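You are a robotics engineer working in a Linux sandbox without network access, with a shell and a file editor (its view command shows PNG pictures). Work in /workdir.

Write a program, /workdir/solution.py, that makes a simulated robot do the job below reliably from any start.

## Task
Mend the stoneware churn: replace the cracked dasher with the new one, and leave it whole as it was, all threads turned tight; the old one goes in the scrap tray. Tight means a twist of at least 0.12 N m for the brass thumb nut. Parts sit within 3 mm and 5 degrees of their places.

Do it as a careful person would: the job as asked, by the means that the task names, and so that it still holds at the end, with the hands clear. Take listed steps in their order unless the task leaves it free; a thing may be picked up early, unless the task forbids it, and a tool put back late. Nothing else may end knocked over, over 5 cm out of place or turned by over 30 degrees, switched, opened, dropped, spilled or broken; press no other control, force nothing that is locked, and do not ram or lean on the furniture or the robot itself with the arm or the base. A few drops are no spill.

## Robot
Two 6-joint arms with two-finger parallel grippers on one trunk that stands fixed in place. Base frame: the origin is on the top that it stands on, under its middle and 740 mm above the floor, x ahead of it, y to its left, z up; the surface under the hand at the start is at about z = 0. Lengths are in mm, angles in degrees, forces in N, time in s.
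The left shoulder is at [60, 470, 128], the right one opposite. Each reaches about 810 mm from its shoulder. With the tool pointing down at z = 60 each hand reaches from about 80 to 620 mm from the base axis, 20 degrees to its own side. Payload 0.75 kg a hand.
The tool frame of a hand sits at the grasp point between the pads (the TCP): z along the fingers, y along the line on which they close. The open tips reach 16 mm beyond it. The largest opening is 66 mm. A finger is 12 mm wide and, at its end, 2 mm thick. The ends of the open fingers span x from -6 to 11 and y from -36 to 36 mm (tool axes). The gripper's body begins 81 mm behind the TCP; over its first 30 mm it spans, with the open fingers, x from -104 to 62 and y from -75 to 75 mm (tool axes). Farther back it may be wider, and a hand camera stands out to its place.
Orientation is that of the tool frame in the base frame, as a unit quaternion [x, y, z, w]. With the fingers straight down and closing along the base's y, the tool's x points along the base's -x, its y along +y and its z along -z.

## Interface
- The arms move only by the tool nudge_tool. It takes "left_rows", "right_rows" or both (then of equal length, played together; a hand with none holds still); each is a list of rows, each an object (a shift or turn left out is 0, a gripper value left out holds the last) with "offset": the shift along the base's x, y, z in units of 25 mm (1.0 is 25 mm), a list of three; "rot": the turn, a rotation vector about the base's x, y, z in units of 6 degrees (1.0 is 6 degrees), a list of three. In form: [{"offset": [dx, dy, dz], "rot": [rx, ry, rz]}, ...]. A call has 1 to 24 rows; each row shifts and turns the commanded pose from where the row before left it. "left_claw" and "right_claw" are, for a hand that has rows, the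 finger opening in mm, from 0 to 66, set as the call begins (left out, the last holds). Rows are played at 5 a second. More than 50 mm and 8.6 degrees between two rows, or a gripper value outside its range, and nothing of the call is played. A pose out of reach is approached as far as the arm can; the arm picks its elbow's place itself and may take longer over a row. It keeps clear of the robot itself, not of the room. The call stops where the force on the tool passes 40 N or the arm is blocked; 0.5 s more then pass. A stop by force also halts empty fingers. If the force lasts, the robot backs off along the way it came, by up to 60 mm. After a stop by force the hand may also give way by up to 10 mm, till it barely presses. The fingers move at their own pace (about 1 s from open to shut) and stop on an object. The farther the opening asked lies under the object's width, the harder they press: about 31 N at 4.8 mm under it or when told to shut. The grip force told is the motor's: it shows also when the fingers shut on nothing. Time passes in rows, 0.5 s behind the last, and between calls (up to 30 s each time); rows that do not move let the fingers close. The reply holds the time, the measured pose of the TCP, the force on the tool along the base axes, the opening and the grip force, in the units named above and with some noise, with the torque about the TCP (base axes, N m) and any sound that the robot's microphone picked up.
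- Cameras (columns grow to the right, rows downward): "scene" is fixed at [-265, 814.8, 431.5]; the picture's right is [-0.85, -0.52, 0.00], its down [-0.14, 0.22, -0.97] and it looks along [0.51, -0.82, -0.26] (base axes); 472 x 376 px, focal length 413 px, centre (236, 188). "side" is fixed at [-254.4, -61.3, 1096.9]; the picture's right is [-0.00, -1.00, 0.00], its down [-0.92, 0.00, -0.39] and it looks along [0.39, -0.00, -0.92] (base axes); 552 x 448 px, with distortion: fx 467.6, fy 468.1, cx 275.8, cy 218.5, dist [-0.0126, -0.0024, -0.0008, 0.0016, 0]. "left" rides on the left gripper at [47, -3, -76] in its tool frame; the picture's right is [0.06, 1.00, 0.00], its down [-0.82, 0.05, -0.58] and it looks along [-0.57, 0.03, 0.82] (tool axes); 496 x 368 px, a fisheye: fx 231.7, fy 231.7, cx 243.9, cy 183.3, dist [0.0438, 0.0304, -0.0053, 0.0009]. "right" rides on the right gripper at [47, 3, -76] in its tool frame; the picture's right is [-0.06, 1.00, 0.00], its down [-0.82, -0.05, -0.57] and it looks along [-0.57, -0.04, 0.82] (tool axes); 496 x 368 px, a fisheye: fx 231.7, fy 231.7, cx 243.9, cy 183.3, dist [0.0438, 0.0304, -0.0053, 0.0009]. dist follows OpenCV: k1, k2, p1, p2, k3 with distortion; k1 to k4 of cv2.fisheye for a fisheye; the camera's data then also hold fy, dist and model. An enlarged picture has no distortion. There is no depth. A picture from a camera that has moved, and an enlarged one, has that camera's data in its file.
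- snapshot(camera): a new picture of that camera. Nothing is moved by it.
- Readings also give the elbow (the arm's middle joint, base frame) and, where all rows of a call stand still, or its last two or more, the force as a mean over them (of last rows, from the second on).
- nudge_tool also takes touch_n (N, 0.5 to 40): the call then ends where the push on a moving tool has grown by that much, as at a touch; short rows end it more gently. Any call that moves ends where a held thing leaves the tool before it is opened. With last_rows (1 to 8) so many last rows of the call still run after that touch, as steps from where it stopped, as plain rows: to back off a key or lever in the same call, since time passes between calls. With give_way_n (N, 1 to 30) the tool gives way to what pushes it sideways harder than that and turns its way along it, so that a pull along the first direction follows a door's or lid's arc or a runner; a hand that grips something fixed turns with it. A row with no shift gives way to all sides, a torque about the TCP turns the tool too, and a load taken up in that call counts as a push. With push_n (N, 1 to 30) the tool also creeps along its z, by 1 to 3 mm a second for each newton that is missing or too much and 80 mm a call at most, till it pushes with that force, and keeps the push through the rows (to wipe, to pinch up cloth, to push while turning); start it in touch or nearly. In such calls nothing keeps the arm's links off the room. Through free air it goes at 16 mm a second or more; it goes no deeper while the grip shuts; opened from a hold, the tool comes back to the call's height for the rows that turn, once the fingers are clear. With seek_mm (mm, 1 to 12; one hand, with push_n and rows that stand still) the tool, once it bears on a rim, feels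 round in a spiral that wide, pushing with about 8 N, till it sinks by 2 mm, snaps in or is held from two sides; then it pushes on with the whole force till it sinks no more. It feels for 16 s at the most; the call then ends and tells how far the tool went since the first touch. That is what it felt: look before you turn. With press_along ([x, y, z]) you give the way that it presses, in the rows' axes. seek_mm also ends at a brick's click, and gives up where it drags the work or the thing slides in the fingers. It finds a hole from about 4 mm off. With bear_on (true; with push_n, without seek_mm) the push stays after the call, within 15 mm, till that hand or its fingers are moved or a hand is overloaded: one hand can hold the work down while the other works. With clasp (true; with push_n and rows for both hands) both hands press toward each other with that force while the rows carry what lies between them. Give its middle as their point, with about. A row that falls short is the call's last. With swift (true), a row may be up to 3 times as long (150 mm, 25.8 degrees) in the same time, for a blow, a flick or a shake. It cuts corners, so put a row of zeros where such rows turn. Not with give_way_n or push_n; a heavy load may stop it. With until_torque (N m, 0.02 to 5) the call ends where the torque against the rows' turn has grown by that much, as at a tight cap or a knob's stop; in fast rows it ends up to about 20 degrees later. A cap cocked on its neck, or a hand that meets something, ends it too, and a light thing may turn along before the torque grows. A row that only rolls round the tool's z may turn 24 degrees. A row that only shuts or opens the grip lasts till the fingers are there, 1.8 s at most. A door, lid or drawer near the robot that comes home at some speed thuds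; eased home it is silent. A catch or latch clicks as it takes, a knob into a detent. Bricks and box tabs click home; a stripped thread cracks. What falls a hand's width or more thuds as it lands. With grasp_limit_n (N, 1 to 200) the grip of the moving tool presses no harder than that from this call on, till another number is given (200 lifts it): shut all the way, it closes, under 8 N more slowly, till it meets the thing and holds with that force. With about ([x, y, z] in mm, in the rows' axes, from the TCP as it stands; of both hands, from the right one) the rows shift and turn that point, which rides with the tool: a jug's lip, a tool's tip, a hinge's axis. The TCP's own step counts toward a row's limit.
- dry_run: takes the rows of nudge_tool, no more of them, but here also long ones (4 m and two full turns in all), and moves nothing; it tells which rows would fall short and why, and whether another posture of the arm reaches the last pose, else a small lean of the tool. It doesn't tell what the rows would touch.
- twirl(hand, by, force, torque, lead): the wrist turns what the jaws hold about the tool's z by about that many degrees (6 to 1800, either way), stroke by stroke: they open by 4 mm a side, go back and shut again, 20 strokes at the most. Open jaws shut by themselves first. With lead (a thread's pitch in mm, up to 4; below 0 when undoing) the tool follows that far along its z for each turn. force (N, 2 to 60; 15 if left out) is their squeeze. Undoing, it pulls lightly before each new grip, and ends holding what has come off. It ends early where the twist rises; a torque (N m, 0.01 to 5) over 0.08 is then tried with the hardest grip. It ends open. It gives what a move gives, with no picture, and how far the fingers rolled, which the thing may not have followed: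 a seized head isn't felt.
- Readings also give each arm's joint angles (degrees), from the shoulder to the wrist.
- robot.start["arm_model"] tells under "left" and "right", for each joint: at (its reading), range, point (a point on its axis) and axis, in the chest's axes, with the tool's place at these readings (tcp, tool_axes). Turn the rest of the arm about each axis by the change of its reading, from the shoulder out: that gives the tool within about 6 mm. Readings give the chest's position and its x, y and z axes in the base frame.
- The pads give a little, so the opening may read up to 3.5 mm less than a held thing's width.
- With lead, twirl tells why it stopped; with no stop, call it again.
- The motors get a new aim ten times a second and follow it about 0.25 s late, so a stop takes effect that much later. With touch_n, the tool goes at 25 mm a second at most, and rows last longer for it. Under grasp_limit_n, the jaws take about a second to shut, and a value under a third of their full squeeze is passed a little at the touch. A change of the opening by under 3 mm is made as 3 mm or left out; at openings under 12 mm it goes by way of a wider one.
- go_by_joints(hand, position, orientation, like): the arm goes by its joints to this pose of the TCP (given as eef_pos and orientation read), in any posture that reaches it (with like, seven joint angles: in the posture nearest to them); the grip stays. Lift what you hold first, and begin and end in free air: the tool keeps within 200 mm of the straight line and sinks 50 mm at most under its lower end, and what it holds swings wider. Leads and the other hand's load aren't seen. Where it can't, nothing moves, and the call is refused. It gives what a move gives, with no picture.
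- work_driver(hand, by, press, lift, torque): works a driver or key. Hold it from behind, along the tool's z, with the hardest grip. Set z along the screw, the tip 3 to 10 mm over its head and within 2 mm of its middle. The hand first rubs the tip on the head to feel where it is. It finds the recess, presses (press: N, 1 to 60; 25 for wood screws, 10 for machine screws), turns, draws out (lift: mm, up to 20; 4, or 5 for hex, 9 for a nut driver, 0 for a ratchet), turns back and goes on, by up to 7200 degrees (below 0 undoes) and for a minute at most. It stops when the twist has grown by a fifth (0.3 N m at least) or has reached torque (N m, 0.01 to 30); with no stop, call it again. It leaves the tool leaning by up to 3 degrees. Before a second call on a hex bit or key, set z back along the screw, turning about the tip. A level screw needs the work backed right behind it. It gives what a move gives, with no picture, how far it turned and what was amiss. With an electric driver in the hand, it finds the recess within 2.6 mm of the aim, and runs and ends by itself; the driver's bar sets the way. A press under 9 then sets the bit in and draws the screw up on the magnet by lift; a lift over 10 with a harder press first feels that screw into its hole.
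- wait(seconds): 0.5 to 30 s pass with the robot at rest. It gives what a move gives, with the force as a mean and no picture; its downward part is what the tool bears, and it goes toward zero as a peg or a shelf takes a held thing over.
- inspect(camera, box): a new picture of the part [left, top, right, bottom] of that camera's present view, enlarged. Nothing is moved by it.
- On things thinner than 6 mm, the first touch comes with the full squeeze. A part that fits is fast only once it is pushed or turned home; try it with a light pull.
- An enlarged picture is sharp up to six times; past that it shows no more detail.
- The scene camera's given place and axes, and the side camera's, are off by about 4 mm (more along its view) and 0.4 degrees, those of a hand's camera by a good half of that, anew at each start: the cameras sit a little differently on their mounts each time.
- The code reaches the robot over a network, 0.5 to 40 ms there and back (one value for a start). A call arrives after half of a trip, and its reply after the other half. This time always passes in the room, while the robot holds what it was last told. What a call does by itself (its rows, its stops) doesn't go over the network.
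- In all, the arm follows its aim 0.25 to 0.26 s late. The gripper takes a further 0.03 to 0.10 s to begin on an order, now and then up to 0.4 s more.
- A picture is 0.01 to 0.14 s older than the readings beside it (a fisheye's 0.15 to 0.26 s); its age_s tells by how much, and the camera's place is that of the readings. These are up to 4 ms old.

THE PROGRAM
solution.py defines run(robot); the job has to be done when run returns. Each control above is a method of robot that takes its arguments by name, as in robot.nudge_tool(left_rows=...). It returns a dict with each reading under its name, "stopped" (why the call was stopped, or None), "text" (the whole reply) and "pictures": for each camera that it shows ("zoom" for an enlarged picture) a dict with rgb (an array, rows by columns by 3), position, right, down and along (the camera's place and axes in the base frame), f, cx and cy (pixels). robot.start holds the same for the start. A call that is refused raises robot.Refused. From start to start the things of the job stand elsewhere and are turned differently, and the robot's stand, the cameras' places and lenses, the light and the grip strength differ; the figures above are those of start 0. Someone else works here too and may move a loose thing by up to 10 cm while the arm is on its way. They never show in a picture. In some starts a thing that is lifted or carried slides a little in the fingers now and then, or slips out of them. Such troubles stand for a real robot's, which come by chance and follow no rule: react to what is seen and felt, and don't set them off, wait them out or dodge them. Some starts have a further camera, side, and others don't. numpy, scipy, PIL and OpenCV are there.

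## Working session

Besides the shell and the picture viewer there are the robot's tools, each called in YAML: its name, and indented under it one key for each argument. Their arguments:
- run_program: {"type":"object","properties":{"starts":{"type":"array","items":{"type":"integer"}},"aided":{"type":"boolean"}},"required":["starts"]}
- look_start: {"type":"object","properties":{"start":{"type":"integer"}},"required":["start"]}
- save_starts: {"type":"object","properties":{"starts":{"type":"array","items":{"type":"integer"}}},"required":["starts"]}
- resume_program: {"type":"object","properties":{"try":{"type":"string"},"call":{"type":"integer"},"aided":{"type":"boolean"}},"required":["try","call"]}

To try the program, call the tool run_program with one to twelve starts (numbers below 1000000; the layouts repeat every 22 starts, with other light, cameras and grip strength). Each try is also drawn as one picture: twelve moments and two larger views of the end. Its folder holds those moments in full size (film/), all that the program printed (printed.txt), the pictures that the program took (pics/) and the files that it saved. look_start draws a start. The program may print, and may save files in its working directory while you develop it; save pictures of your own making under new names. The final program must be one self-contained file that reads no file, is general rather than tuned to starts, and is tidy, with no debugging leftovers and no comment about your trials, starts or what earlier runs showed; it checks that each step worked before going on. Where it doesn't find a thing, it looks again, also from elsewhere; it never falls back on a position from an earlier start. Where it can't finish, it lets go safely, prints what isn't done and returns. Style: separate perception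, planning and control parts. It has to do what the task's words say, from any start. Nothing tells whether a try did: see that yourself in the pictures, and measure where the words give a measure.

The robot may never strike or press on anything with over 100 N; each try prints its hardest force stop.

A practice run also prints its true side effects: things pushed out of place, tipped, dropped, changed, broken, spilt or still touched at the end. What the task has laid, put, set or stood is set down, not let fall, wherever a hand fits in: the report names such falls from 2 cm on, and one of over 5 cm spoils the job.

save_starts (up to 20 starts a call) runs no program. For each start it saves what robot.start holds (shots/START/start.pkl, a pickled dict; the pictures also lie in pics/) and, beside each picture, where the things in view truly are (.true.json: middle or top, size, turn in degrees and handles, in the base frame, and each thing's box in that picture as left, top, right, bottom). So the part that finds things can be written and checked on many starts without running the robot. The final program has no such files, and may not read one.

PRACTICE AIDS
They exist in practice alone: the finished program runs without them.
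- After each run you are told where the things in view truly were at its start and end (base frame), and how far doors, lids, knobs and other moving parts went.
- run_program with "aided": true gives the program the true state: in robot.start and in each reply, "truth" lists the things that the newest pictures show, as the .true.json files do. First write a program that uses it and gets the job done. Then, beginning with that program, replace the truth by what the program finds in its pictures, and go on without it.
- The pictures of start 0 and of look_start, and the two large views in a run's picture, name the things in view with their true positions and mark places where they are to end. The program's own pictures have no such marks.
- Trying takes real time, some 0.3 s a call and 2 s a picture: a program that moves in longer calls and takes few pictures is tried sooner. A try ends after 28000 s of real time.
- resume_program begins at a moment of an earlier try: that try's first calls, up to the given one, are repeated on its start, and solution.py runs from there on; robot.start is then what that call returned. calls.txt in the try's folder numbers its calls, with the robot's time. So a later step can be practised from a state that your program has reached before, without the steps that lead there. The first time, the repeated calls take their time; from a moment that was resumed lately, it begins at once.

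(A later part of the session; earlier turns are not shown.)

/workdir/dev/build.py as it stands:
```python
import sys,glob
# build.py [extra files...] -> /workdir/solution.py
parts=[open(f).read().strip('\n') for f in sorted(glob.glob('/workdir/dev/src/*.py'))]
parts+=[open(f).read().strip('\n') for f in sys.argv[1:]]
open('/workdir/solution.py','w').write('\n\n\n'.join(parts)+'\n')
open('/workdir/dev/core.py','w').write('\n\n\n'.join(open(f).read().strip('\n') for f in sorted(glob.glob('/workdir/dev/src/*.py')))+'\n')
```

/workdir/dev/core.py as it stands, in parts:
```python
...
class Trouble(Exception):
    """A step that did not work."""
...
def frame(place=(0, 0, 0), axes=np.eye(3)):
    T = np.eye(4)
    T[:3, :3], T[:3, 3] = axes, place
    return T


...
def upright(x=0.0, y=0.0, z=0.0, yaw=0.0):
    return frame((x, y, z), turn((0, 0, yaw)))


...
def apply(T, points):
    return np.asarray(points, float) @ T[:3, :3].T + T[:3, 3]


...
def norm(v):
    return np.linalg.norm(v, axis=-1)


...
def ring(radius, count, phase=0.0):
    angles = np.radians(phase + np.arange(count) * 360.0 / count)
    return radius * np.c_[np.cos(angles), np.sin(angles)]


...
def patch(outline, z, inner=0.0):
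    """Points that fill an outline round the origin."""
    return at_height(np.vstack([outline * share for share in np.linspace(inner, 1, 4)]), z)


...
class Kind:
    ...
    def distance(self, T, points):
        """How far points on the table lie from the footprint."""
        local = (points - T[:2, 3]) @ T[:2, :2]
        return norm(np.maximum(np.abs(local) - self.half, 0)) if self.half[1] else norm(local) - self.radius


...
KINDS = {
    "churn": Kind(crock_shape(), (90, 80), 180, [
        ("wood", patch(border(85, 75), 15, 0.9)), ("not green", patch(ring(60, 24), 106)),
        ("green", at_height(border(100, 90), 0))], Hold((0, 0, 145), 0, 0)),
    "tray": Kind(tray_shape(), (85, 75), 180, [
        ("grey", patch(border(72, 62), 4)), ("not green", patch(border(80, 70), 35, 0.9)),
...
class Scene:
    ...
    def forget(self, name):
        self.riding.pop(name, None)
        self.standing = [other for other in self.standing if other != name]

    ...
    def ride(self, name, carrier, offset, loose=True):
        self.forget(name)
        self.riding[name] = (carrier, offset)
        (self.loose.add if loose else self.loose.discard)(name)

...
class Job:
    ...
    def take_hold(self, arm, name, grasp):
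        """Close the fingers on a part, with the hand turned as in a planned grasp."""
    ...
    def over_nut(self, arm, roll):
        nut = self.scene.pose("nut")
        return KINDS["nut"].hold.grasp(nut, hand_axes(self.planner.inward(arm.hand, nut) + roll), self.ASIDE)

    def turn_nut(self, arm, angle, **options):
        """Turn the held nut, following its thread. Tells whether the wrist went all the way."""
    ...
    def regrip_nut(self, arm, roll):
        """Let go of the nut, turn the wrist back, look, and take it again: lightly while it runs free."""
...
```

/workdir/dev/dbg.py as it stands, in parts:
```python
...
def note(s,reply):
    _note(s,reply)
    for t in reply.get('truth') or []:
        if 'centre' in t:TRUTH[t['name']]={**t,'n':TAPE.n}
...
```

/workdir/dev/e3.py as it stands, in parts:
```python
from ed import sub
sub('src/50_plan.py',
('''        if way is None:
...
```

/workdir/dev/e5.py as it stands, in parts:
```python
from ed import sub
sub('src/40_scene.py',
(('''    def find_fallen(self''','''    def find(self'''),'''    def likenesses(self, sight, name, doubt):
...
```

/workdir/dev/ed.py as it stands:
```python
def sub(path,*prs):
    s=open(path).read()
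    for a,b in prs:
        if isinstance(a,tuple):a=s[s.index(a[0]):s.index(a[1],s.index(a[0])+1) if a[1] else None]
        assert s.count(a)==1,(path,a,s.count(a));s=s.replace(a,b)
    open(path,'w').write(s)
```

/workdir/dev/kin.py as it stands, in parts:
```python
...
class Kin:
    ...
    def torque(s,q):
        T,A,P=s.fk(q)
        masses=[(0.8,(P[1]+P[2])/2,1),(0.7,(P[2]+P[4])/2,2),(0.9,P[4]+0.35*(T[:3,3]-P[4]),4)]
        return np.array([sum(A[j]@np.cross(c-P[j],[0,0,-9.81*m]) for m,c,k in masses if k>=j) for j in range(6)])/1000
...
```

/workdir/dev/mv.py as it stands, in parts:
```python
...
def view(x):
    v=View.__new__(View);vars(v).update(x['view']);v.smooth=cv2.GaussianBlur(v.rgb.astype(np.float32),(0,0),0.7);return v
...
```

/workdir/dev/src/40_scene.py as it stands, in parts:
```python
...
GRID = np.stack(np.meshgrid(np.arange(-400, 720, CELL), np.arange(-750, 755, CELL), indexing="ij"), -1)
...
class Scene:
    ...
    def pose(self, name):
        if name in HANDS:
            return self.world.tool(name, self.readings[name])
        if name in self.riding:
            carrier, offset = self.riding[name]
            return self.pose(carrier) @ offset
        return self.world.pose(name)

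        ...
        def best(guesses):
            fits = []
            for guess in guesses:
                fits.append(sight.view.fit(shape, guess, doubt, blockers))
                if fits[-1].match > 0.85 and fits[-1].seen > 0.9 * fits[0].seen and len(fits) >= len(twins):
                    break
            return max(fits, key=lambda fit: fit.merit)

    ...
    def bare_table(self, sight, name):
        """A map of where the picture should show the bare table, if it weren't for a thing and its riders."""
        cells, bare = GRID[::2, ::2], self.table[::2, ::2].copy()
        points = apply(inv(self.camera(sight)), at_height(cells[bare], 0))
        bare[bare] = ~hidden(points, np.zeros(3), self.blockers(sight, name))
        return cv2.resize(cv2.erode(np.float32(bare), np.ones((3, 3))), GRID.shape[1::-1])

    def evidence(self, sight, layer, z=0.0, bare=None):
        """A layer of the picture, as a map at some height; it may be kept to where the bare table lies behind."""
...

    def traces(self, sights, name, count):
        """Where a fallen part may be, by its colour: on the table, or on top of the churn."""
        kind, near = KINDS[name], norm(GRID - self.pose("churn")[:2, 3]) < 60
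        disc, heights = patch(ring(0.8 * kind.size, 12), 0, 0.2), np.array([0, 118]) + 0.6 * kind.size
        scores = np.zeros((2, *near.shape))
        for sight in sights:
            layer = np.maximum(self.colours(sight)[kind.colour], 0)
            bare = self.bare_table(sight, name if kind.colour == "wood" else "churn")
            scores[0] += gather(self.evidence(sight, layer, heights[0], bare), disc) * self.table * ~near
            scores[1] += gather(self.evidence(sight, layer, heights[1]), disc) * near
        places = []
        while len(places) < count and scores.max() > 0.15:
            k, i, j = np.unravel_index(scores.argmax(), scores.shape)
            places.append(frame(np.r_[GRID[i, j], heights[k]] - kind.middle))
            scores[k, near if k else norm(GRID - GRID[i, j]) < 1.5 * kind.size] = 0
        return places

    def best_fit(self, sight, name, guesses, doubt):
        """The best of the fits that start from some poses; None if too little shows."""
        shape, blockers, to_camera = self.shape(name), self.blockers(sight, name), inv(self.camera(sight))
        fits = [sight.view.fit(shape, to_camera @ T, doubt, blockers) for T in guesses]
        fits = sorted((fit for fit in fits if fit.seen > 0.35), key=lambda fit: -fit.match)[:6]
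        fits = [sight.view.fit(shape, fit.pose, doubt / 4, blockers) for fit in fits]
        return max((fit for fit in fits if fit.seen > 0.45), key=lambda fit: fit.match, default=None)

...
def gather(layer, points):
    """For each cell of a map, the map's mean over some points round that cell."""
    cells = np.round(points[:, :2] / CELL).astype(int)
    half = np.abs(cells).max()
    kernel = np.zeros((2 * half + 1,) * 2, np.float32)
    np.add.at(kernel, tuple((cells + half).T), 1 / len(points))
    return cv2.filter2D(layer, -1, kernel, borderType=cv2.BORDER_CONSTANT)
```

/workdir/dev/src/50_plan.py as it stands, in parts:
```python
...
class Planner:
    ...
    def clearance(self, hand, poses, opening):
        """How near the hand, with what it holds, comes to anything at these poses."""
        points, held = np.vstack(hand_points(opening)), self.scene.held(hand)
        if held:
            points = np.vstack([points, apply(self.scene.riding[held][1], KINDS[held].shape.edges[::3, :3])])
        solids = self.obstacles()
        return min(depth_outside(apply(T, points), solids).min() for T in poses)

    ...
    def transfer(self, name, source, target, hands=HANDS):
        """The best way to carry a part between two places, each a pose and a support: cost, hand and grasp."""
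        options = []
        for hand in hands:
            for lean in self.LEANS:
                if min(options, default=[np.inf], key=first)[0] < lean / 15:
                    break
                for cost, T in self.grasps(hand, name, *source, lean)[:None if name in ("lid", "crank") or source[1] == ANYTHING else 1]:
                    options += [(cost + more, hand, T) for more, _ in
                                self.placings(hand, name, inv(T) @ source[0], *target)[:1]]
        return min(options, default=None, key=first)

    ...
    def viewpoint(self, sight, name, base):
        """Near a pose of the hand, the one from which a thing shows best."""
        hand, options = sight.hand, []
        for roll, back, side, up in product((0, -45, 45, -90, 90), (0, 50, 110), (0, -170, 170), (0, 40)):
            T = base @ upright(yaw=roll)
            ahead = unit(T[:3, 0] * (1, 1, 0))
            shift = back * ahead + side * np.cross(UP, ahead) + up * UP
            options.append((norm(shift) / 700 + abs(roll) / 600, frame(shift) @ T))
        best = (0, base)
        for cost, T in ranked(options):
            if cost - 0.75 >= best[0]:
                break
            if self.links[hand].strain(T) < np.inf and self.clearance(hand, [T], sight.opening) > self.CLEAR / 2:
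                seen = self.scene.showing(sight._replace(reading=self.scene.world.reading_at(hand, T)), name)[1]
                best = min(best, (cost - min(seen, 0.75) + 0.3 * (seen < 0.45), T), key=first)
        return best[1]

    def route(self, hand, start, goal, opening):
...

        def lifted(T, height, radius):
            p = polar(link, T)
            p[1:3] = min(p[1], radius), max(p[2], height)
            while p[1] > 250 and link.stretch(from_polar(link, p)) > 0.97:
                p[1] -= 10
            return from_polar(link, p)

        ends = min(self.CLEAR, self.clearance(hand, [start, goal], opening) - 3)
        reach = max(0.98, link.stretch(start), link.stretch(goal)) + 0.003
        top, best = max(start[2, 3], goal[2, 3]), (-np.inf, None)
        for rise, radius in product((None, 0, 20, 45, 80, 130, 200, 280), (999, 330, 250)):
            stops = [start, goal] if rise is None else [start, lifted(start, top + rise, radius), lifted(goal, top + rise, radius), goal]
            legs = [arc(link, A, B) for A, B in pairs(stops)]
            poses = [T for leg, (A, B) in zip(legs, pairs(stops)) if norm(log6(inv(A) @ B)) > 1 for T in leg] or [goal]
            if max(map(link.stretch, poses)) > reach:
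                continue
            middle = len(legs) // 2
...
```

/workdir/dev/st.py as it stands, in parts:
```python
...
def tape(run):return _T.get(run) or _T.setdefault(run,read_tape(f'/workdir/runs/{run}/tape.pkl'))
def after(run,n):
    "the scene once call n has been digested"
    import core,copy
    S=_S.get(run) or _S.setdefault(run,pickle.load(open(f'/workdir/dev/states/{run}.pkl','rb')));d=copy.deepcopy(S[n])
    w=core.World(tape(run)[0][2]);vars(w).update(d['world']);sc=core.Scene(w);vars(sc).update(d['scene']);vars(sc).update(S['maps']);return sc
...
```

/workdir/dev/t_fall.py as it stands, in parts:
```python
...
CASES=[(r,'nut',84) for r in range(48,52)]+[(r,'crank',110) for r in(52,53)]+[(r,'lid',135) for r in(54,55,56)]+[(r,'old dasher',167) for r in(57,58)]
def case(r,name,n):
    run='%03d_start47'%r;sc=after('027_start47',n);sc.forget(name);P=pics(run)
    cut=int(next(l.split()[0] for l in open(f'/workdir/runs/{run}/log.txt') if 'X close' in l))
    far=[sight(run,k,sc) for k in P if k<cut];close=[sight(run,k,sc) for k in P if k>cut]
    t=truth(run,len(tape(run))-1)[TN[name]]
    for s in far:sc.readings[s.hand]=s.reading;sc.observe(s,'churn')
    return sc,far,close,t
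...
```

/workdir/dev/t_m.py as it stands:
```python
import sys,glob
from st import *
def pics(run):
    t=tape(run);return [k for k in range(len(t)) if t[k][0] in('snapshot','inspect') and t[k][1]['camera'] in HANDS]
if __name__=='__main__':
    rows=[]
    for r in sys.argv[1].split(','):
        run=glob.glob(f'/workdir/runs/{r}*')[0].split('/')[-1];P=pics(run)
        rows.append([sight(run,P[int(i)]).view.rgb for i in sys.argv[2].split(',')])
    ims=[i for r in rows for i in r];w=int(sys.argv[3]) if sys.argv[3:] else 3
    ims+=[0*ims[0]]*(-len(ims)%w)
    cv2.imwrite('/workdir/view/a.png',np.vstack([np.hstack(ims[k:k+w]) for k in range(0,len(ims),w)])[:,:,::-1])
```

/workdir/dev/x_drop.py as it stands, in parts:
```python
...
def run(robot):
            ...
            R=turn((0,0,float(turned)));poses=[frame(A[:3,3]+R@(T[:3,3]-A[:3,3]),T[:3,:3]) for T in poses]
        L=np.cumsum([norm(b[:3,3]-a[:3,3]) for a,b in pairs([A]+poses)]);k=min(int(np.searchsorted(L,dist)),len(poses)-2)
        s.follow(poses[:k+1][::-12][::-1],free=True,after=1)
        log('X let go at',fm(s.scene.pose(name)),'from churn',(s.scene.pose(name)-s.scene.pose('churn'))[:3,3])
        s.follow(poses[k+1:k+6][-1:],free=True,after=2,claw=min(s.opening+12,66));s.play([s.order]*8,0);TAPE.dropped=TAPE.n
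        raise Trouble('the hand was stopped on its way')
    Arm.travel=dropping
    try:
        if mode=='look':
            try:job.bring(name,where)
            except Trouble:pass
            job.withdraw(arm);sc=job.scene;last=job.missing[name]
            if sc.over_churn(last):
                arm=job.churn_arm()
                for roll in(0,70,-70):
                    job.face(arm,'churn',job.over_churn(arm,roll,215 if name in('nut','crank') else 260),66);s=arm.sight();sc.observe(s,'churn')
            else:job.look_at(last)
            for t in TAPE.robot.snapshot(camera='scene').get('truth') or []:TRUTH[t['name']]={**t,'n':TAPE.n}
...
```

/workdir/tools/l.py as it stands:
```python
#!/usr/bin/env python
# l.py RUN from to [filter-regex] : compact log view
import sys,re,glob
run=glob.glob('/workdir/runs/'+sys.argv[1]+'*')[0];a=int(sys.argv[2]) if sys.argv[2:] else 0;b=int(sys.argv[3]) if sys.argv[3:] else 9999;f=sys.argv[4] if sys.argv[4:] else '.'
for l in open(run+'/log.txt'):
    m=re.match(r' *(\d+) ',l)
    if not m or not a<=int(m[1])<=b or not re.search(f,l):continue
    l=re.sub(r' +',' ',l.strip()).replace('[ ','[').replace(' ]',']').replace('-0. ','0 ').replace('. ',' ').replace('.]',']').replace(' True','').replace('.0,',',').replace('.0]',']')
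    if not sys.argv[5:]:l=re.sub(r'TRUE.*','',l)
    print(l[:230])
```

View /workdir/view/a.png

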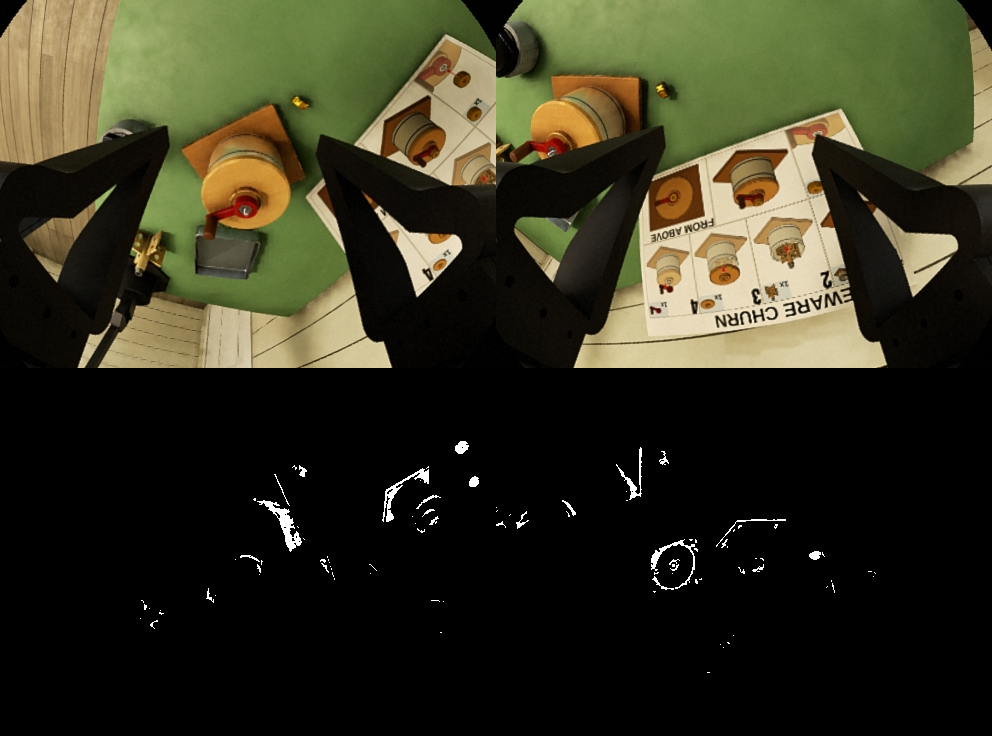

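```bash
cd /workdir/dev; python - <<'E'
from ed import sub
sub('src/50_plan.py',
("(0, -170, 170), (0, 40)):","(0, -170, 170), (0, 40, 110)):"),
("        best = (0, base)\n","        best = (np.inf, None)\n"),
("""key=first)
        return best[1]

    def route(""","""key=first)
        if best[1] is None:
            raise Trouble(f"the hand can't get a view of the {name}")
        return best[1]

    def route("""),
("""        ends = min(self.CLEAR, self.clearance(hand, [start, goal], opening) - 3)
""","""        if self.clearance(hand, [goal], opening) < 0:
            raise Trouble("there is no room for the hand where it should go")
        ends = min(self.CLEAR, self.clearance(hand, [start, goal], opening) - 3)
"""))
sub('src/40_scene.py',(("    def traces(","    def best_fit("),'''    def traces(self, sights, name, count):
        """Where a fallen part may be, by its colour: on the table or, less likely, on the churn's board or on its top."""
        kind, churn = KINDS[name], self.pose("churn")
        top, board = norm(GRID - churn[:2, 3]) < 62, KINDS["churn"].distance(churn, GRID) == 0
        shares = np.array([self.table & ~top, 0.2 * (board & ~top) * (kind.colour != "wood"), 0.4 * top])
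        disc, heights = patch(ring(0.8 * kind.size, 12), 0, 0.2), np.array([0, 15, 118]) + 0.6 * kind.size
        scores = np.zeros(shares.shape)
        for sight in sights:
            colours = self.colours(sight)
            layer, plain = (np.maximum(colours[colour], 0) for colour in (kind.colour, "red" if name == "crank" else "wood"))
            maps = [self.evidence(sight, plain, heights[0], self.bare_table(sight, name)),
                    *(self.evidence(sight, layer, z) for z in heights[1:])]
            scores += shares * [gather(evidence, disc) for evidence in maps]
        places = []
        while len(places) < count and scores.max() > 0.06:
            k, i, j = np.unravel_index(scores.argmax(), scores.shape)
            places.append(frame(np.r_[GRID[i, j], heights[k]] - kind.middle))
            scores[k, top if k == 2 else norm(GRID - GRID[i, j]) < 1.5 * kind.size] = 0
        return places

'''))
E
cat t_fall2.py; cat rec_states.py
```

```text
from t_fall import *
import core,builtins
L=[]
def mx(*a,**k):
    if isinstance(a[0],list) and a[0] and isinstance(a[0][0],tuple) and len(a[0][0])==2 and 'default' in k:L[:]=sorted(a[0],key=lambda o:-o[0])
    return builtins.max(*a,**k)
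core.max=mx
for r,name,n in CASES:
    if sys.argv[1:] and str(r) not in sys.argv[1:]:continue
    sc,far,close,t=case(r,name,n);kind=KINDS[name];c=np.array(t['centre']);tr=[apply(p,kind.middle) for p in sc.traces(far,name,3)]
    m=min(tr+[c+(25,25,-5)*np.array(1.3)],key=lambda p:norm(p-c));close=[s for s in close if s.view.fisheye]
    for s in close:sc.observe(s,'churn')
    t0=time.time();sc.lie(name,frame(m-kind.middle),30);ok=sc.find_fallen(close,name);T=sc.pose(name) if ok else L[0][1]
    ax=lambda T:T[:3,2]
    others=[o for o in L if abs(ax(o[1])@ax(L[0][1]))<.96 or norm(apply(o[1],kind.middle)-apply(L[0][1],kind.middle))>8]
    print(r,name,t['tilt'],'start',m-c,ok,'fallen' if name in sc.fallen else 'stands','%.2f vs %.2f (%d)'%(L[0][0],others[0][0] if others else 0,len(L)-len(others)),apply(T,MID[name])-c,'tilt %.0f to %.0f'%(tilt_of(T),bearing(T[:3,2])),'%.0fs'%(time.time()-t0))
# rec_states.py RUN: replays a run with its own code and keeps the state before every call -> states/RUN.pkl
import sys,os,types,pickle,copy,shutil
run=sys.argv[1];d=f'/tmp/rs_{run}';shutil.rmtree(d,ignore_errors=True);os.makedirs(d);os.chdir(d)
m=types.ModuleType('sol');sys.modules['sol']=m;g=m.__dict__
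exec(compile(open(f'/workdir/runs/{run}/solution.py').read(),'solution.py','exec'),g)
jobs=[];init=g['Job'].__init__
def new(s,*a):init(s,*a);jobs.append(s)
g['Job'].__init__=new;S={};ga=g['Tape'].__getattr__
def get(s,name):
    if jobs:
        sc=jobs[0].scene
        S[s.n]=copy.deepcopy(dict(scene={k:v for k,v in vars(sc).items() if k not in('world','room','table')},world={k:v for k,v in vars(sc.world).items() if k!='links'}))
    return ga(s,name)
g['Tape'].__getattr__=get
g['TAPE']=g['Tape'](None,run,None)
try:g['_run'](g['TAPE'])
except g['TapeEnd']:pass
sc=jobs[0].scene;S['maps']=dict(room=sc.room,table=sc.table)
pickle.dump(S,open(f'/workdir/dev/states/{run}.pkl','wb'))
```

```bash
cd /workdir/dev; export OMP_NUM_THREADS=1 OPENBLAS_NUM_THREADS=1; cat t_fall.py; python build.py dbg.py tape.py x_drop.py; cat > t_tr.py <<'E'
from t_fall import *
for r,name,n in CASES:
    sc,far,close,t=case(r,name,n);kind=KINDS[name];c=np.array(t['centre'])
    print(r,name,c,[np.round(apply(p,kind.middle)-c).astype(int).tolist() for p in sc.traces(far,name,3)])
sc=after('027_start47',84);sc.forget('nut');far=[sight('060_start47',n,sc) for n in(49,51)]
print([apply(p,KINDS['nut'].middle) for p in sc.traces(far,'nut',3)])
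E
python t_tr.py
```

```text
import sys,time,glob
from st import *
from t_m import pics
np.set_printoptions(precision=0,suppress=True,linewidth=200)
TN={'nut':'brass thumb nut','crank':'red churn crank','lid':'wooden churn lid','old dasher':'cracked dasher','new dasher':'new dasher'}
MID={'nut':(0,0,6),'crank':(24,0,21),'lid':(0,0,14),'old dasher':(0,0,55.5),'new dasher':(0,0,55.5)}
CASES=[(r,'nut',84) for r in range(48,52)]+[(r,'crank',110) for r in(52,53)]+[(r,'lid',135) for r in(54,55,56)]+[(r,'old dasher',167) for r in(57,58)]
def case(r,name,n):
    run='%03d_start47'%r;sc=after('027_start47',n);sc.forget(name);P=pics(run)
    cut=int(next(l.split()[0] for l in open(f'/workdir/runs/{run}/log.txt') if 'X close' in l))
    far=[sight(run,k,sc) for k in P if k<cut];close=[sight(run,k,sc) for k in P if k>cut]
    t=truth(run,len(tape(run))-1)[TN[name]]
    for s in far:sc.readings[s.hand]=s.reading;sc.observe(s,'churn')
    return sc,far,close,t
if __name__=='__main__':
  rng=np.random.default_rng(0)
  for r,name,n in CASES:
    if sys.argv[1:] and str(r) not in sys.argv[1:]:continue
    sc,far,close,t=case(r,name,n);kind=KINDS[name];c=np.array(t['centre']);print(r,name,c,t['tilt'],'traces',[apply(p,kind.middle)-c for p in sc.traces(far,name,3)])
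    for s in close:
        sc.observe(s,'churn');m=c+rng.normal(size=3)*0.12*kind.size;t0=time.time()
        guesses=[frame(m)@T@frame(-kind.middle) for T in attitudes(kind.tilts,kind.period)]
        doubt=turning_about(kind.middle,covariance([0.3*kind.size]*3,9,9,9 if kind.period else .01))
        f=sc.best_fit(s,name,guesses,doubt)
        if f is None:print('   none');continue
        T=sc.camera(s)@f.pose;print('   m %.2f s %.2f'%(f.match,f.seen),apply(T,MID[name])-c,'tilt %.0f to %.0f'%(tilt_of(T),bearing(T[:3,2])),'%.0fs'%(time.time()-t0),'zoom'*(not s.view.fisheye))
48 nut [245.  58. 132.] [[10, -3, -7], [45, -33, -110], [65, 12, -110]]
49 nut [251.  85. 124.] [[-1, -5, 1], [44, 10, -102], [34, -20, -102]]
50 nut [239.  69. 130.] [[6, 1, -5], [51, -9, -108], [51, 26, -108]]
51 nut [365. 163.   6.] [[0, -3, 1], [15, 7, 1], [15, -13, 1]]
52 crank [95. 62. 21.] [[10, 8, -1], [-10, -37, -1]]
53 crank [90. 93. 13.] [[10, -28, 7], [-30, 2, 7]]
54 lid [285. 139.  54.] [[35, -14, -22], [-35, 26, -22], [-35, -44, 96]]
55 lid [281. 162.  25.] [[19, -22, 7], [-41, 33, 7], [-46, -62, 125]]
56 lid [273. 163.  25.] [[7, 17, 7], [37, -58, 7], [-58, -93, 125]]
57 old dasher [ 270. -130.   46.] [[15, -40, -14], [-85, 185, 104], [5, 40, -14]]
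58 old dasher [  92. -138.   37.] [[103, 188, 113], [28, -42, -5]]
[array([255., 185.,   7.]), array([270., 175.,   7.]), array([220.,  70., 125.])]
```

```bash
cd /workdir/dev; printf 'go 84 3 0 churn\n' > drop_queue.txt
```

```text
(no output)
```

resume_program:
  try: "027_start47"
  call: 84
  aided: true

```text
start 47: the program ran to its end; ended at 302 s after 88 calls; force stops 0; side effects: none; picture: runs/061_start47/film.png
truly, at the start (base frame, mm): stoneware churn middle [216.0, 49.0, 77.0], turned -130.0 degrees; new dasher middle [81.0, -260.0, 56.0], turned 62.0 degrees; wooden churn lid middle [216.0, 49.0, 114.0], turned -130.0 degrees; red churn crank middle [199.0, 28.0, 149.0], turned -130.0 degrees; brass thumb nut middle [216.0, 49.0, 148.0], turned -130.0 degrees; crock scrap top [272.0, -216.0, 4.0], turned -77.0 degrees; scrap tray middle [272.0, -216.0, 18.0], turned -77.0 degrees; leaflet middle [495.0, 211.0, 133.0], turned -99.0 degrees
truly, at the end (base frame, mm): stoneware churn middle [216.0, 49.0, 77.0], turned -130.0 degrees; new dasher middle [81.0, -260.0, 56.0], turned 62.0 degrees; wooden churn lid middle [216.0, 49.0, 114.0], turned -130.0 degrees; red churn crank middle [199.0, 28.0, 149.0], turned -130.0 degrees; brass thumb nut middle [216.0, 49.0, 148.0], turned 60.0 degrees; cracked dasher middle [216.0, 49.0, 86.0], turned -129.0 degrees; crock scrap top [272.0, -216.0, 4.0], turned -77.0 degrees; scrap tray middle [272.0, -216.0, 18.0], turned -77.0 degrees; leaflet middle [495.0, 211.0, 133.0], turned -99.0 degrees
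Setback: the hand was stopped on its way.
nut 3.0 0 done 53
```

```bash
cd /workdir; python tools/l.py 061 25 100 '^[0-9]+ (#| ?l |!)' 1 | cut -c1-200
```

```text
(no output)
```

```bash
cd /workdir; python tools/l.py 061 25 100 '# | l |! ' 1 | cut -c1-200
```

```text
25  l travel <[270 34.2 171.2]|115 t0.8> F [3 -8 4] Tz -0.06 op 65.5
26 # observe churn m 0.78 s 0.63 <[218 46.7 -0]|-130 t0.0> d [-0.1 -0.1 0 0 0 -0.1] TRUE(25) [216, 49] z[0, 153] yaw -130.0 tilt 0
26 # observe nut m 0.91 s 1.00 <[270.1 30.7 118.3]|-121 t1.2> d [-0.1 -0.1 0.4 0.3 -0.5 -0] TRUE(25) [268, 33] z[118, 130] yaw 39.0 tilt 180
26 # observe nut m 0.95 s 0.97 <[270.1 30.7 117.9]|-121 t1.1> d [0 0 -0.4 -0.2 0.2 0] TRUE(25) [268, 33] z[118, 130] yaw 39.0 tilt 180
26 # observe nut m 0.99 s 0.98 <[270.1 30.6 118]|-121 t1.0> d [0.1 0 0.1 -0.2 0.2 0] TRUE(25) [268, 33] z[118, 130] yaw 39.0 tilt 180
26 # find_fallen nut m 0.99 s 0.98 <[270.1 30.6 118]|-121 t1.0> d [0.1 -4.4 2.4 1.1 -0.6 -121.1] TRUE(25) [268, 33] z[118, 130] yaw 39.0 tilt 180
27  l travel <[271 29.3 207.7]|96 t0.2> F [-5 12 -4] Tz 0.06 op 39.6
28 # observe nut m 0.97 s 1.00 <[270.1 30.4 118.1]|-121 t1.0> d [0.1 0.1 0.1 0 0 -0] TRUE(27) [268, 33] z[118, 130] yaw 39.0 tilt 180
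29  l s25.0 <[270.6 27.9 182.6]|96 t0.1> [9 -16 4] gap 44.5 [-0.4 0.5] lag 0.0 push -2
30  l s25.0 <[268.6 28.1 158.7]|95 t0.1> [8 -16 4] gap 20.6 [1.6 0.3] lag 0.0 push -1
31  l pause <[268.4 28.3 158.7]|95 t0.2> F [8 -15 4] Tz -0.01 op 39.6
32 # observe nut m 1.00 s 0.97 <[270.2 30.4 118]|-121 t0.9> d [0 0.1 -0.1 -0.2 0 0] TRUE(31) [268, 33] z[118, 130] yaw 39.0 tilt 180
33  l s12.4 <[270.2 27.8 152.5]|95 t0.8> [5 -11 4] gap 14.5 [0.1 0.6] lag 6.2 push -2
34  l s8.7 <[270.8 29.2 142.6]|96 t1.0> [6 -11 3] gap 4.6 [-0.5 -0.7] lag 0.0 push -3
35  l s4.1 <[270.7 28.8 141.3]|96 t0.8> [5 -8 4] gap 3.3 [-0.4 -0.4] lag 2.8 push -2
36  l s2.8 <[270.8 28.3 140.6]|96 t1.0> [4 -8 4] gap 2.6 [-0.5 0.1] lag 4.9 push -1
37  l s2.1 <[270.3 28.5 139.4]|96 t0.9> [3 -6 3] gap 1.4 [0 -0.1] lag 5.7 push -3
38  l grip <[270.1 28.4 139.4]|96 t1.0> F [0 -1 0] Tz 0.03 op 25.9
39  l s4.0 <[269.5 29.5 141.2]|96 t0.5> [-4 8 -5] gap 43.3 [0.6 -1.1] lag 2.3 push -4
40  l s4.0 <[269.9 28.8 146]|96 t0.6> [-5 8 -6] gap 38.4 [0.2 -0.4] lag 0.0 push -3
41  l s22.0 <[269.7 29.7 162.8]|96 t0.1> [-3 4 -6] gap 41.6 [0.4 -1.3] lag 5.1 push -3
42  l s22.0 <[270.1 28.4 187.5]|96 t0.5> [-3 7 -6] gap 17.0 [0 -0] lag 0.0 push -3
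43  l pause <[270.5 28.2 188.3]|96 t0.7> F [-3 6 -8] Tz -0.01 op 25.9
44 # measure nut m 0.93 s 0.73 <[270.4 30.3 166.5]|-121 t0.1> d [0.1 -0.1 -0.4 -0.6 -0.8 -0] off <[2.3 0 21.7]|-143 t0.8> TRUE(43) [268, 33] z[167, 179] yaw 39.0 tilt 180
45  l travel <[243.6 249.5 70.4]|172 t0.7> F [1 -2 5] Tz -0.04 op 25.9
46 # measure nut m 0.94 s 0.73 <[241.4 250 48.7]|-45 t0.3> d [0 -0.1 0 -0.1 0 -0] off <[2.4 -0.1 21.8]|-143 t0.9> TRUE(45) [237, 252] z[49, 61] yaw 115.0 tilt 180
47  l s25.0 <[240.8 250.2 43.7]|172 t0.8> [2 -1 4] gap 21.9 [1.2 -0.6] lag 0.0 push -1
48  l s13.1 <[241.6 249.6 28.7]|172 t0.6> [0 -1 3] gap 6.9 [0.4 0] lag 0.0 push -2
49  l s3.0 <[242.3 250.5 24.5]|172 t0.8> [1 -1 5] gap 7.7 [-0.3 -0.9] lag 0.0 push -1
50  l s3.0 <[241.2 249.7 21.3]|172 t0.8> [2 -1 15] gap 4.5 [0.9 -0.1] lag 0.0 push 8
51  l relax <[241.2 249.6 21.3]|172 t0.8> F [-1 1 1] Tz 0.01 op 25.9
52  l let_go <[240.2 251.1 78.9]|172 t1.3> F [-1 1 -6] Tz -0.03 op 40.0
53 # observe nut m 0.94 s 1.00 <[238.8 250 0]|-45 t0.0> d [0.2 -0.1 0 0 0 0] TRUE(51) [234, 252] z[0, 12] yaw 115.0 tilt 180
54  l travel <[239.8 250.7 89.2]|169 t0.1> F [0 -1 -6] Tz 0.02 op 40.0
55 # observe nut m 1.00 s 1.00 <[238.6 250 0]|-45 t0.0> d [-0.1 -0.1 0 0 0 -0] TRUE(51) [234, 252] z[0, 12] yaw 115.0 tilt 180
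56  l s25.0 <[241.2 249.1 63.2]|169 t0.3> [1 -2 4] gap 43.2 [-0.6 0.5] lag 0.0 push -1
57  l s25.0 <[240.9 249.1 36.9]|169 t0.6> [1 -2 5] gap 16.9 [-0.3 0.6] lag 0.0 push -1
58  l pause <[240.8 249.2 36.4]|169 t0.6> F [0 -2 5] Tz -0.06 op 40.0
59 # observe nut m 0.90 s 1.00 <[238.5 250.1 0]|-45 t0.0> d [-0.1 0 0 0 0 0] TRUE(51) [234, 252] z[0, 12] yaw 115.0 tilt 180
60  l s9.9 <[240 250.3 25.4]|169 t1.0> [2 -2 5] gap 5.4 [0.5 -0.6] lag 0.0 push -1
61  l s4.9 <[240.4 250.2 19]|169 t1.1> [0 -2 4] gap -1.0 [0.1 -0.5] lag 0.0 push -1
62  l grip <[240.2 250.3 18.6]|169 t1.1> F [-4 5 1] Tz -0.03 op 25.9
63  l s4.0 <[239.1 251.6 19]|169 t1.7> [-1 2 -6] gap 44.6 [1.1 -1.3] lag 3.6 push -3
64  l s4.0 <[240 250.2 23.7]|169 t1.1> [0 1 -8] gap 39.9 [0.2 0.1] lag 0.0 push -1
65  l s22.0 <[239.1 251.2 43.9]|169 t1.2> [-1 0 -7] gap 39.6 [1.1 -0.9] lag 0.0 push -2
66  l s22.0 <[240.7 251.1 66.3]|169 t0.8> [-1 1 -8] gap 17.2 [-0.5 -0.8] lag 0.0 push -1
67  l pause <[240.8 251 67]|169 t0.8> F [0 1 -8] Tz 0.04 op 25.9
68 # measure nut m 0.91 s 0.74 <[239.4 251.5 48.3]|-45 t0.3> d [-0.4 0.5 -0.1 0 0.2 -0] off <[1.3 0 18.7]|-146 t1.0> TRUE(67) [235, 253] z[49, 61] yaw 115.0 tilt 180
69  l travel <[218.5 47.5 231.3]|114 t1.7> F [-5 13 -9] Tz 0.05 op 25.9
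70 # observe churn m 0.93 s 0.76 <[218.1 47.1 -0]|-130 t0.0> d [-0.1 0 0 0 0 -0] TRUE(69) [216, 49] z[0, 153] yaw -130.0 tilt 0
71 # measure crank m 0.90 s 0.59 <[218.2 47.2 130.3]|-130 t5.9> d [-0.3 -0.1 1.1 -1.5 2.8 0.2] off <[-0.2 -0.1 130.3]|0 t5.9> TRUE(69) [198, 27] z[123, 174] yaw -129.0 tilt 6
72  l travel <[217.6 46.2 185.2]|113 t1.1> F [6 -15 4] Tz -0.03 op 25.9
73 # measure nut m 0.92 s 0.74 <[217.1 47.8 166.5]|-101 t0.2> d [-0.1 -0.1 0 -0.1 0.1 -0] off <[1.3 0 18.7]|-146 t0.9> TRUE(72) [215, 50] z[167, 179] yaw 60.0 tilt 180
74 # observe churn m 0.95 s 0.54 <[218.1 47.1 -0]|-130 t0.0> d [0 -0.1 0 0 0 0] TRUE(72) [216, 49] z[0, 153] yaw -130.0 tilt 0
75  l s5.8 <[217.7 45.5 180.5]|113 t0.9> [5 -12 3] gap 4.8 [0.8 0.3] lag 1.0 push -2
76  l s4.3 <[219.2 46.5 177.6]|113 t1.3> [4 -12 4] gap 1.9 [-0.8 -0.8] lag 2.4 push -2
77  l s2.0 <[218.6 45.4 176.4]|114 t1.0> [4 -10 4] gap 0.7 [-0.1 0.4] lag 3.2 push -1
78  l s0.0 <[217.5 47.8 173.6]|114 t1.4> [4 -11 2] gap 13.0 [1.1 -2.2] lag 0.0 push -4
79  l s0.0 <[218.7 45.9 173.6]|113 t1.1> [5 -10 3] gap 12.9 [-0.3 -0] lag 0.0 push -2
80  l s2.0 <[218.8 46.1 170.4]|113 t1.0> [6 -14 6] gap 1.8 [-0.4 -0.2] lag 0.0 push 0
81  l s2.0 <[218.4 45.8 167.8]|113 t0.8> [5 -11 4] gap -0.9 [0 0.1] lag 0.0 push -2
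82  l s3.0 <[218.4 45.9 164.6]|113 t0.8> [4 -11 2] gap 3.0 [0 0.1] lag 0.0 push -4
83  l s2.5 <[218.3 45.8 163.6]|114 t0.7> [5 -10 3] gap 1.9 [0.1 0.2] lag 1.4 push -2
84  l s2.0 <[218.5 45.8 161.9]|114 t0.7> [5 -10 4] gap 0.2 [-0.1 0.2] lag 1.7 push -1
85  l relax <[218.5 45.8 161.9]|114 t0.7> F [2 -3 0] Tz 0.01 op 25.9
86  l let_go <[218.1 46.8 216]|114 t1.0> F [-4 10 -7] Tz -0.02 op 40.0
87 # observe churn m 0.92 s 0.76 <[218.2 47.1 -0]|-130 t0.0> d [-0.1 0.1 0 0 0 0] TRUE(86) [216, 49] z[0, 153] yaw -130.0 tilt 0
88 # measure nut m 0.81 s 0.96 <[218.1 46.8 142]|-100 t1.7> d [0.5 0.1 -6 0.1 1.7 -0] off <[0.3 0.2 142]|30 t1.7> TRUE(86) [216, 49] z[141, 155] yaw 60.0 tilt 176
```

```bash
cd /workdir/dev; export OMP_NUM_THREADS=1; cat > t_n2.py <<'E'
from st import *
t=tape('027_start47');Z=[k for k in range(60,300) if k<len(t) and t[k][0]=='inspect'];print(Z)
A=[sight('061_start47',n).view.rgb for n in(44,46,88)]+[sight('027_start47',n).view.rgb for n in (Z[1],84,86)]
A=[cv2.resize(a,(496,368)) for a in A]
cv2.imwrite('/workdir/view/a.png',np.vstack([np.hstack(A[:3]),np.hstack(A[3:])])[:,:,::-1])
E
python t_n2.py
```

```text
[84, 87, 99, 110, 112, 123, 226, 247, 271, 287, 290, 292]Traceback (most recent call last):
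  File "/workdir/dev/t_n2.py", line 3, in <module>
    A=[sight('061_start47',n).view.rgb for n in(44,46,88)]+[sight('027_start47',n).view.rgb for n in (Z[1],84,86)]
                                                            ~~~~~^^^^^^^^^^^^^^^^^
  File "/workdir/dev/st.py", line 13, in sight
    t=_T.get(run) or _T.setdefault(run,read_tape(f'/workdir/runs/{run}/tape.pkl'));h=t[n][1]['camera']
                                                                                     ~~~~~~~^^^^^^^^^^
KeyError: 'camera'
```

View /workdir/view/a.png

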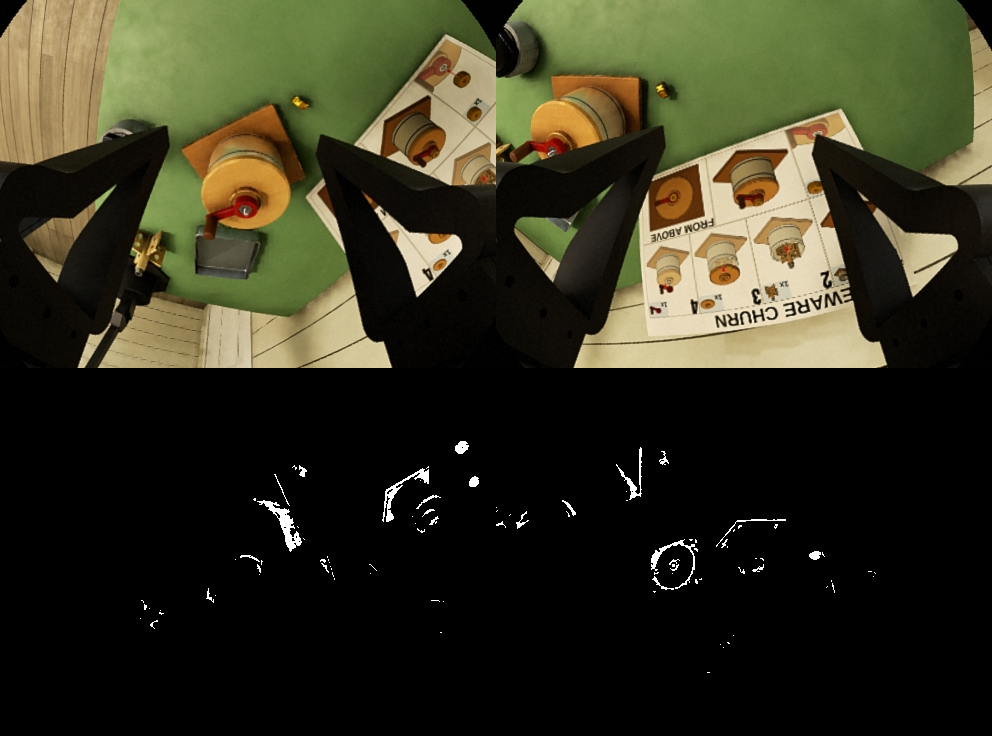

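```bash
cd /workdir/dev; export OMP_NUM_THREADS=1; sed -i 's/(Z\[1\],84,86)/(84,87,292)/' t_n2.py; python t_n2.py
```

```text
[84, 87, 99, 110, 112, 123, 226, 247, 271, 287, 290, 292]
```

View /workdir/view/a.png

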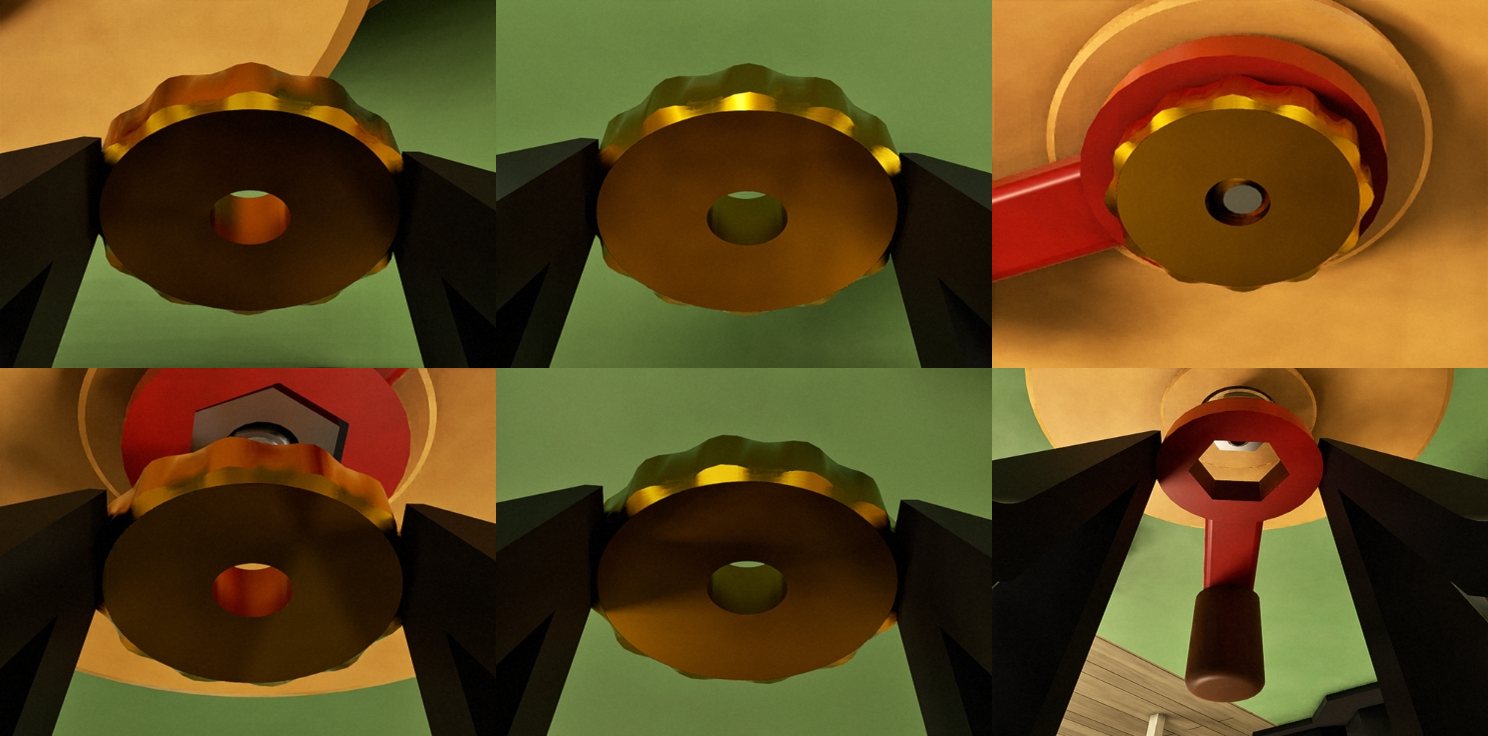

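```bash
cd /workdir/dev; python - <<'E'
from ed import sub
sub('x_drop.py',("""        if mode=='look':
""","""        if mode=='tight':
            armed.clear();arm.note(robot.start if 'left_eef_pos' in robot.start else TAPE.wait(seconds=0.5));arm.order=arm.reading;arm.shut=False
            job.scene.ride('nut','churn',upright(z=142));job.take_hold(arm,'nut',job.over_nut(arm,150))
            for k in range(4):
                print(job.turn_nut(arm,-300,step=12,until_torque=0.12),arm.torque[2]);job.regrip_nut(arm,150)
        elif mode=='look':
"""))
E
python build.py dbg.py tape.py x_drop.py; printf 'tight 84 3 0\n' > drop_queue.txt; tail -3 ../runs/061_start47/calls.txt | cut -c1-150
```

```text
170 301.4 s nudge_tool
171 301.4 s snapshot
172 301.5 s inspect
```

resume_program:
  try: "061_start47"
  call: 172
  aided: true

```text
start 47: the program ran to its end; ended at 362 s after 29 calls; force stops 0; side effects: crock nut is still touched; picture: runs/062_start47/film.png
truly, at the start (base frame, mm): stoneware churn middle [216.0, 49.0, 77.0], turned -130.0 degrees; new dasher middle [81.0, -260.0, 56.0], turned 62.0 degrees; wooden churn lid middle [216.0, 49.0, 114.0], turned -130.0 degrees; red churn crank middle [199.0, 28.0, 149.0], turned -130.0 degrees; brass thumb nut middle [216.0, 49.0, 148.0], turned -130.0 degrees; crock scrap top [272.0, -216.0, 4.0], turned -77.0 degrees; scrap tray middle [272.0, -216.0, 18.0], turned -77.0 degrees; leaflet middle [495.0, 211.0, 133.0], turned -99.0 degrees
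truly, at the end (base frame, mm): stoneware churn middle [216.0, 49.0, 77.0], turned -130.0 degrees; new dasher middle [81.0, -260.0, 56.0], turned 62.0 degrees; wooden churn lid middle [216.0, 49.0, 114.0], turned -130.0 degrees; red churn crank middle [198.0, 29.0, 149.0], turned -134.0 degrees; brass thumb nut middle [215.0, 49.0, 148.0], turned -52.0 degrees; cracked dasher middle [216.0, 49.0, 86.0], turned -131.0 degrees; crock scrap top [272.0, -216.0, 4.0], turned -77.0 degrees; scrap tray middle [272.0, -216.0, 18.0], turned -77.0 degrees; leaflet middle [495.0, 211.0, 133.0], turned -99.0 degrees
True 0.05
True 0.01
True 0.02
True 0.04
```

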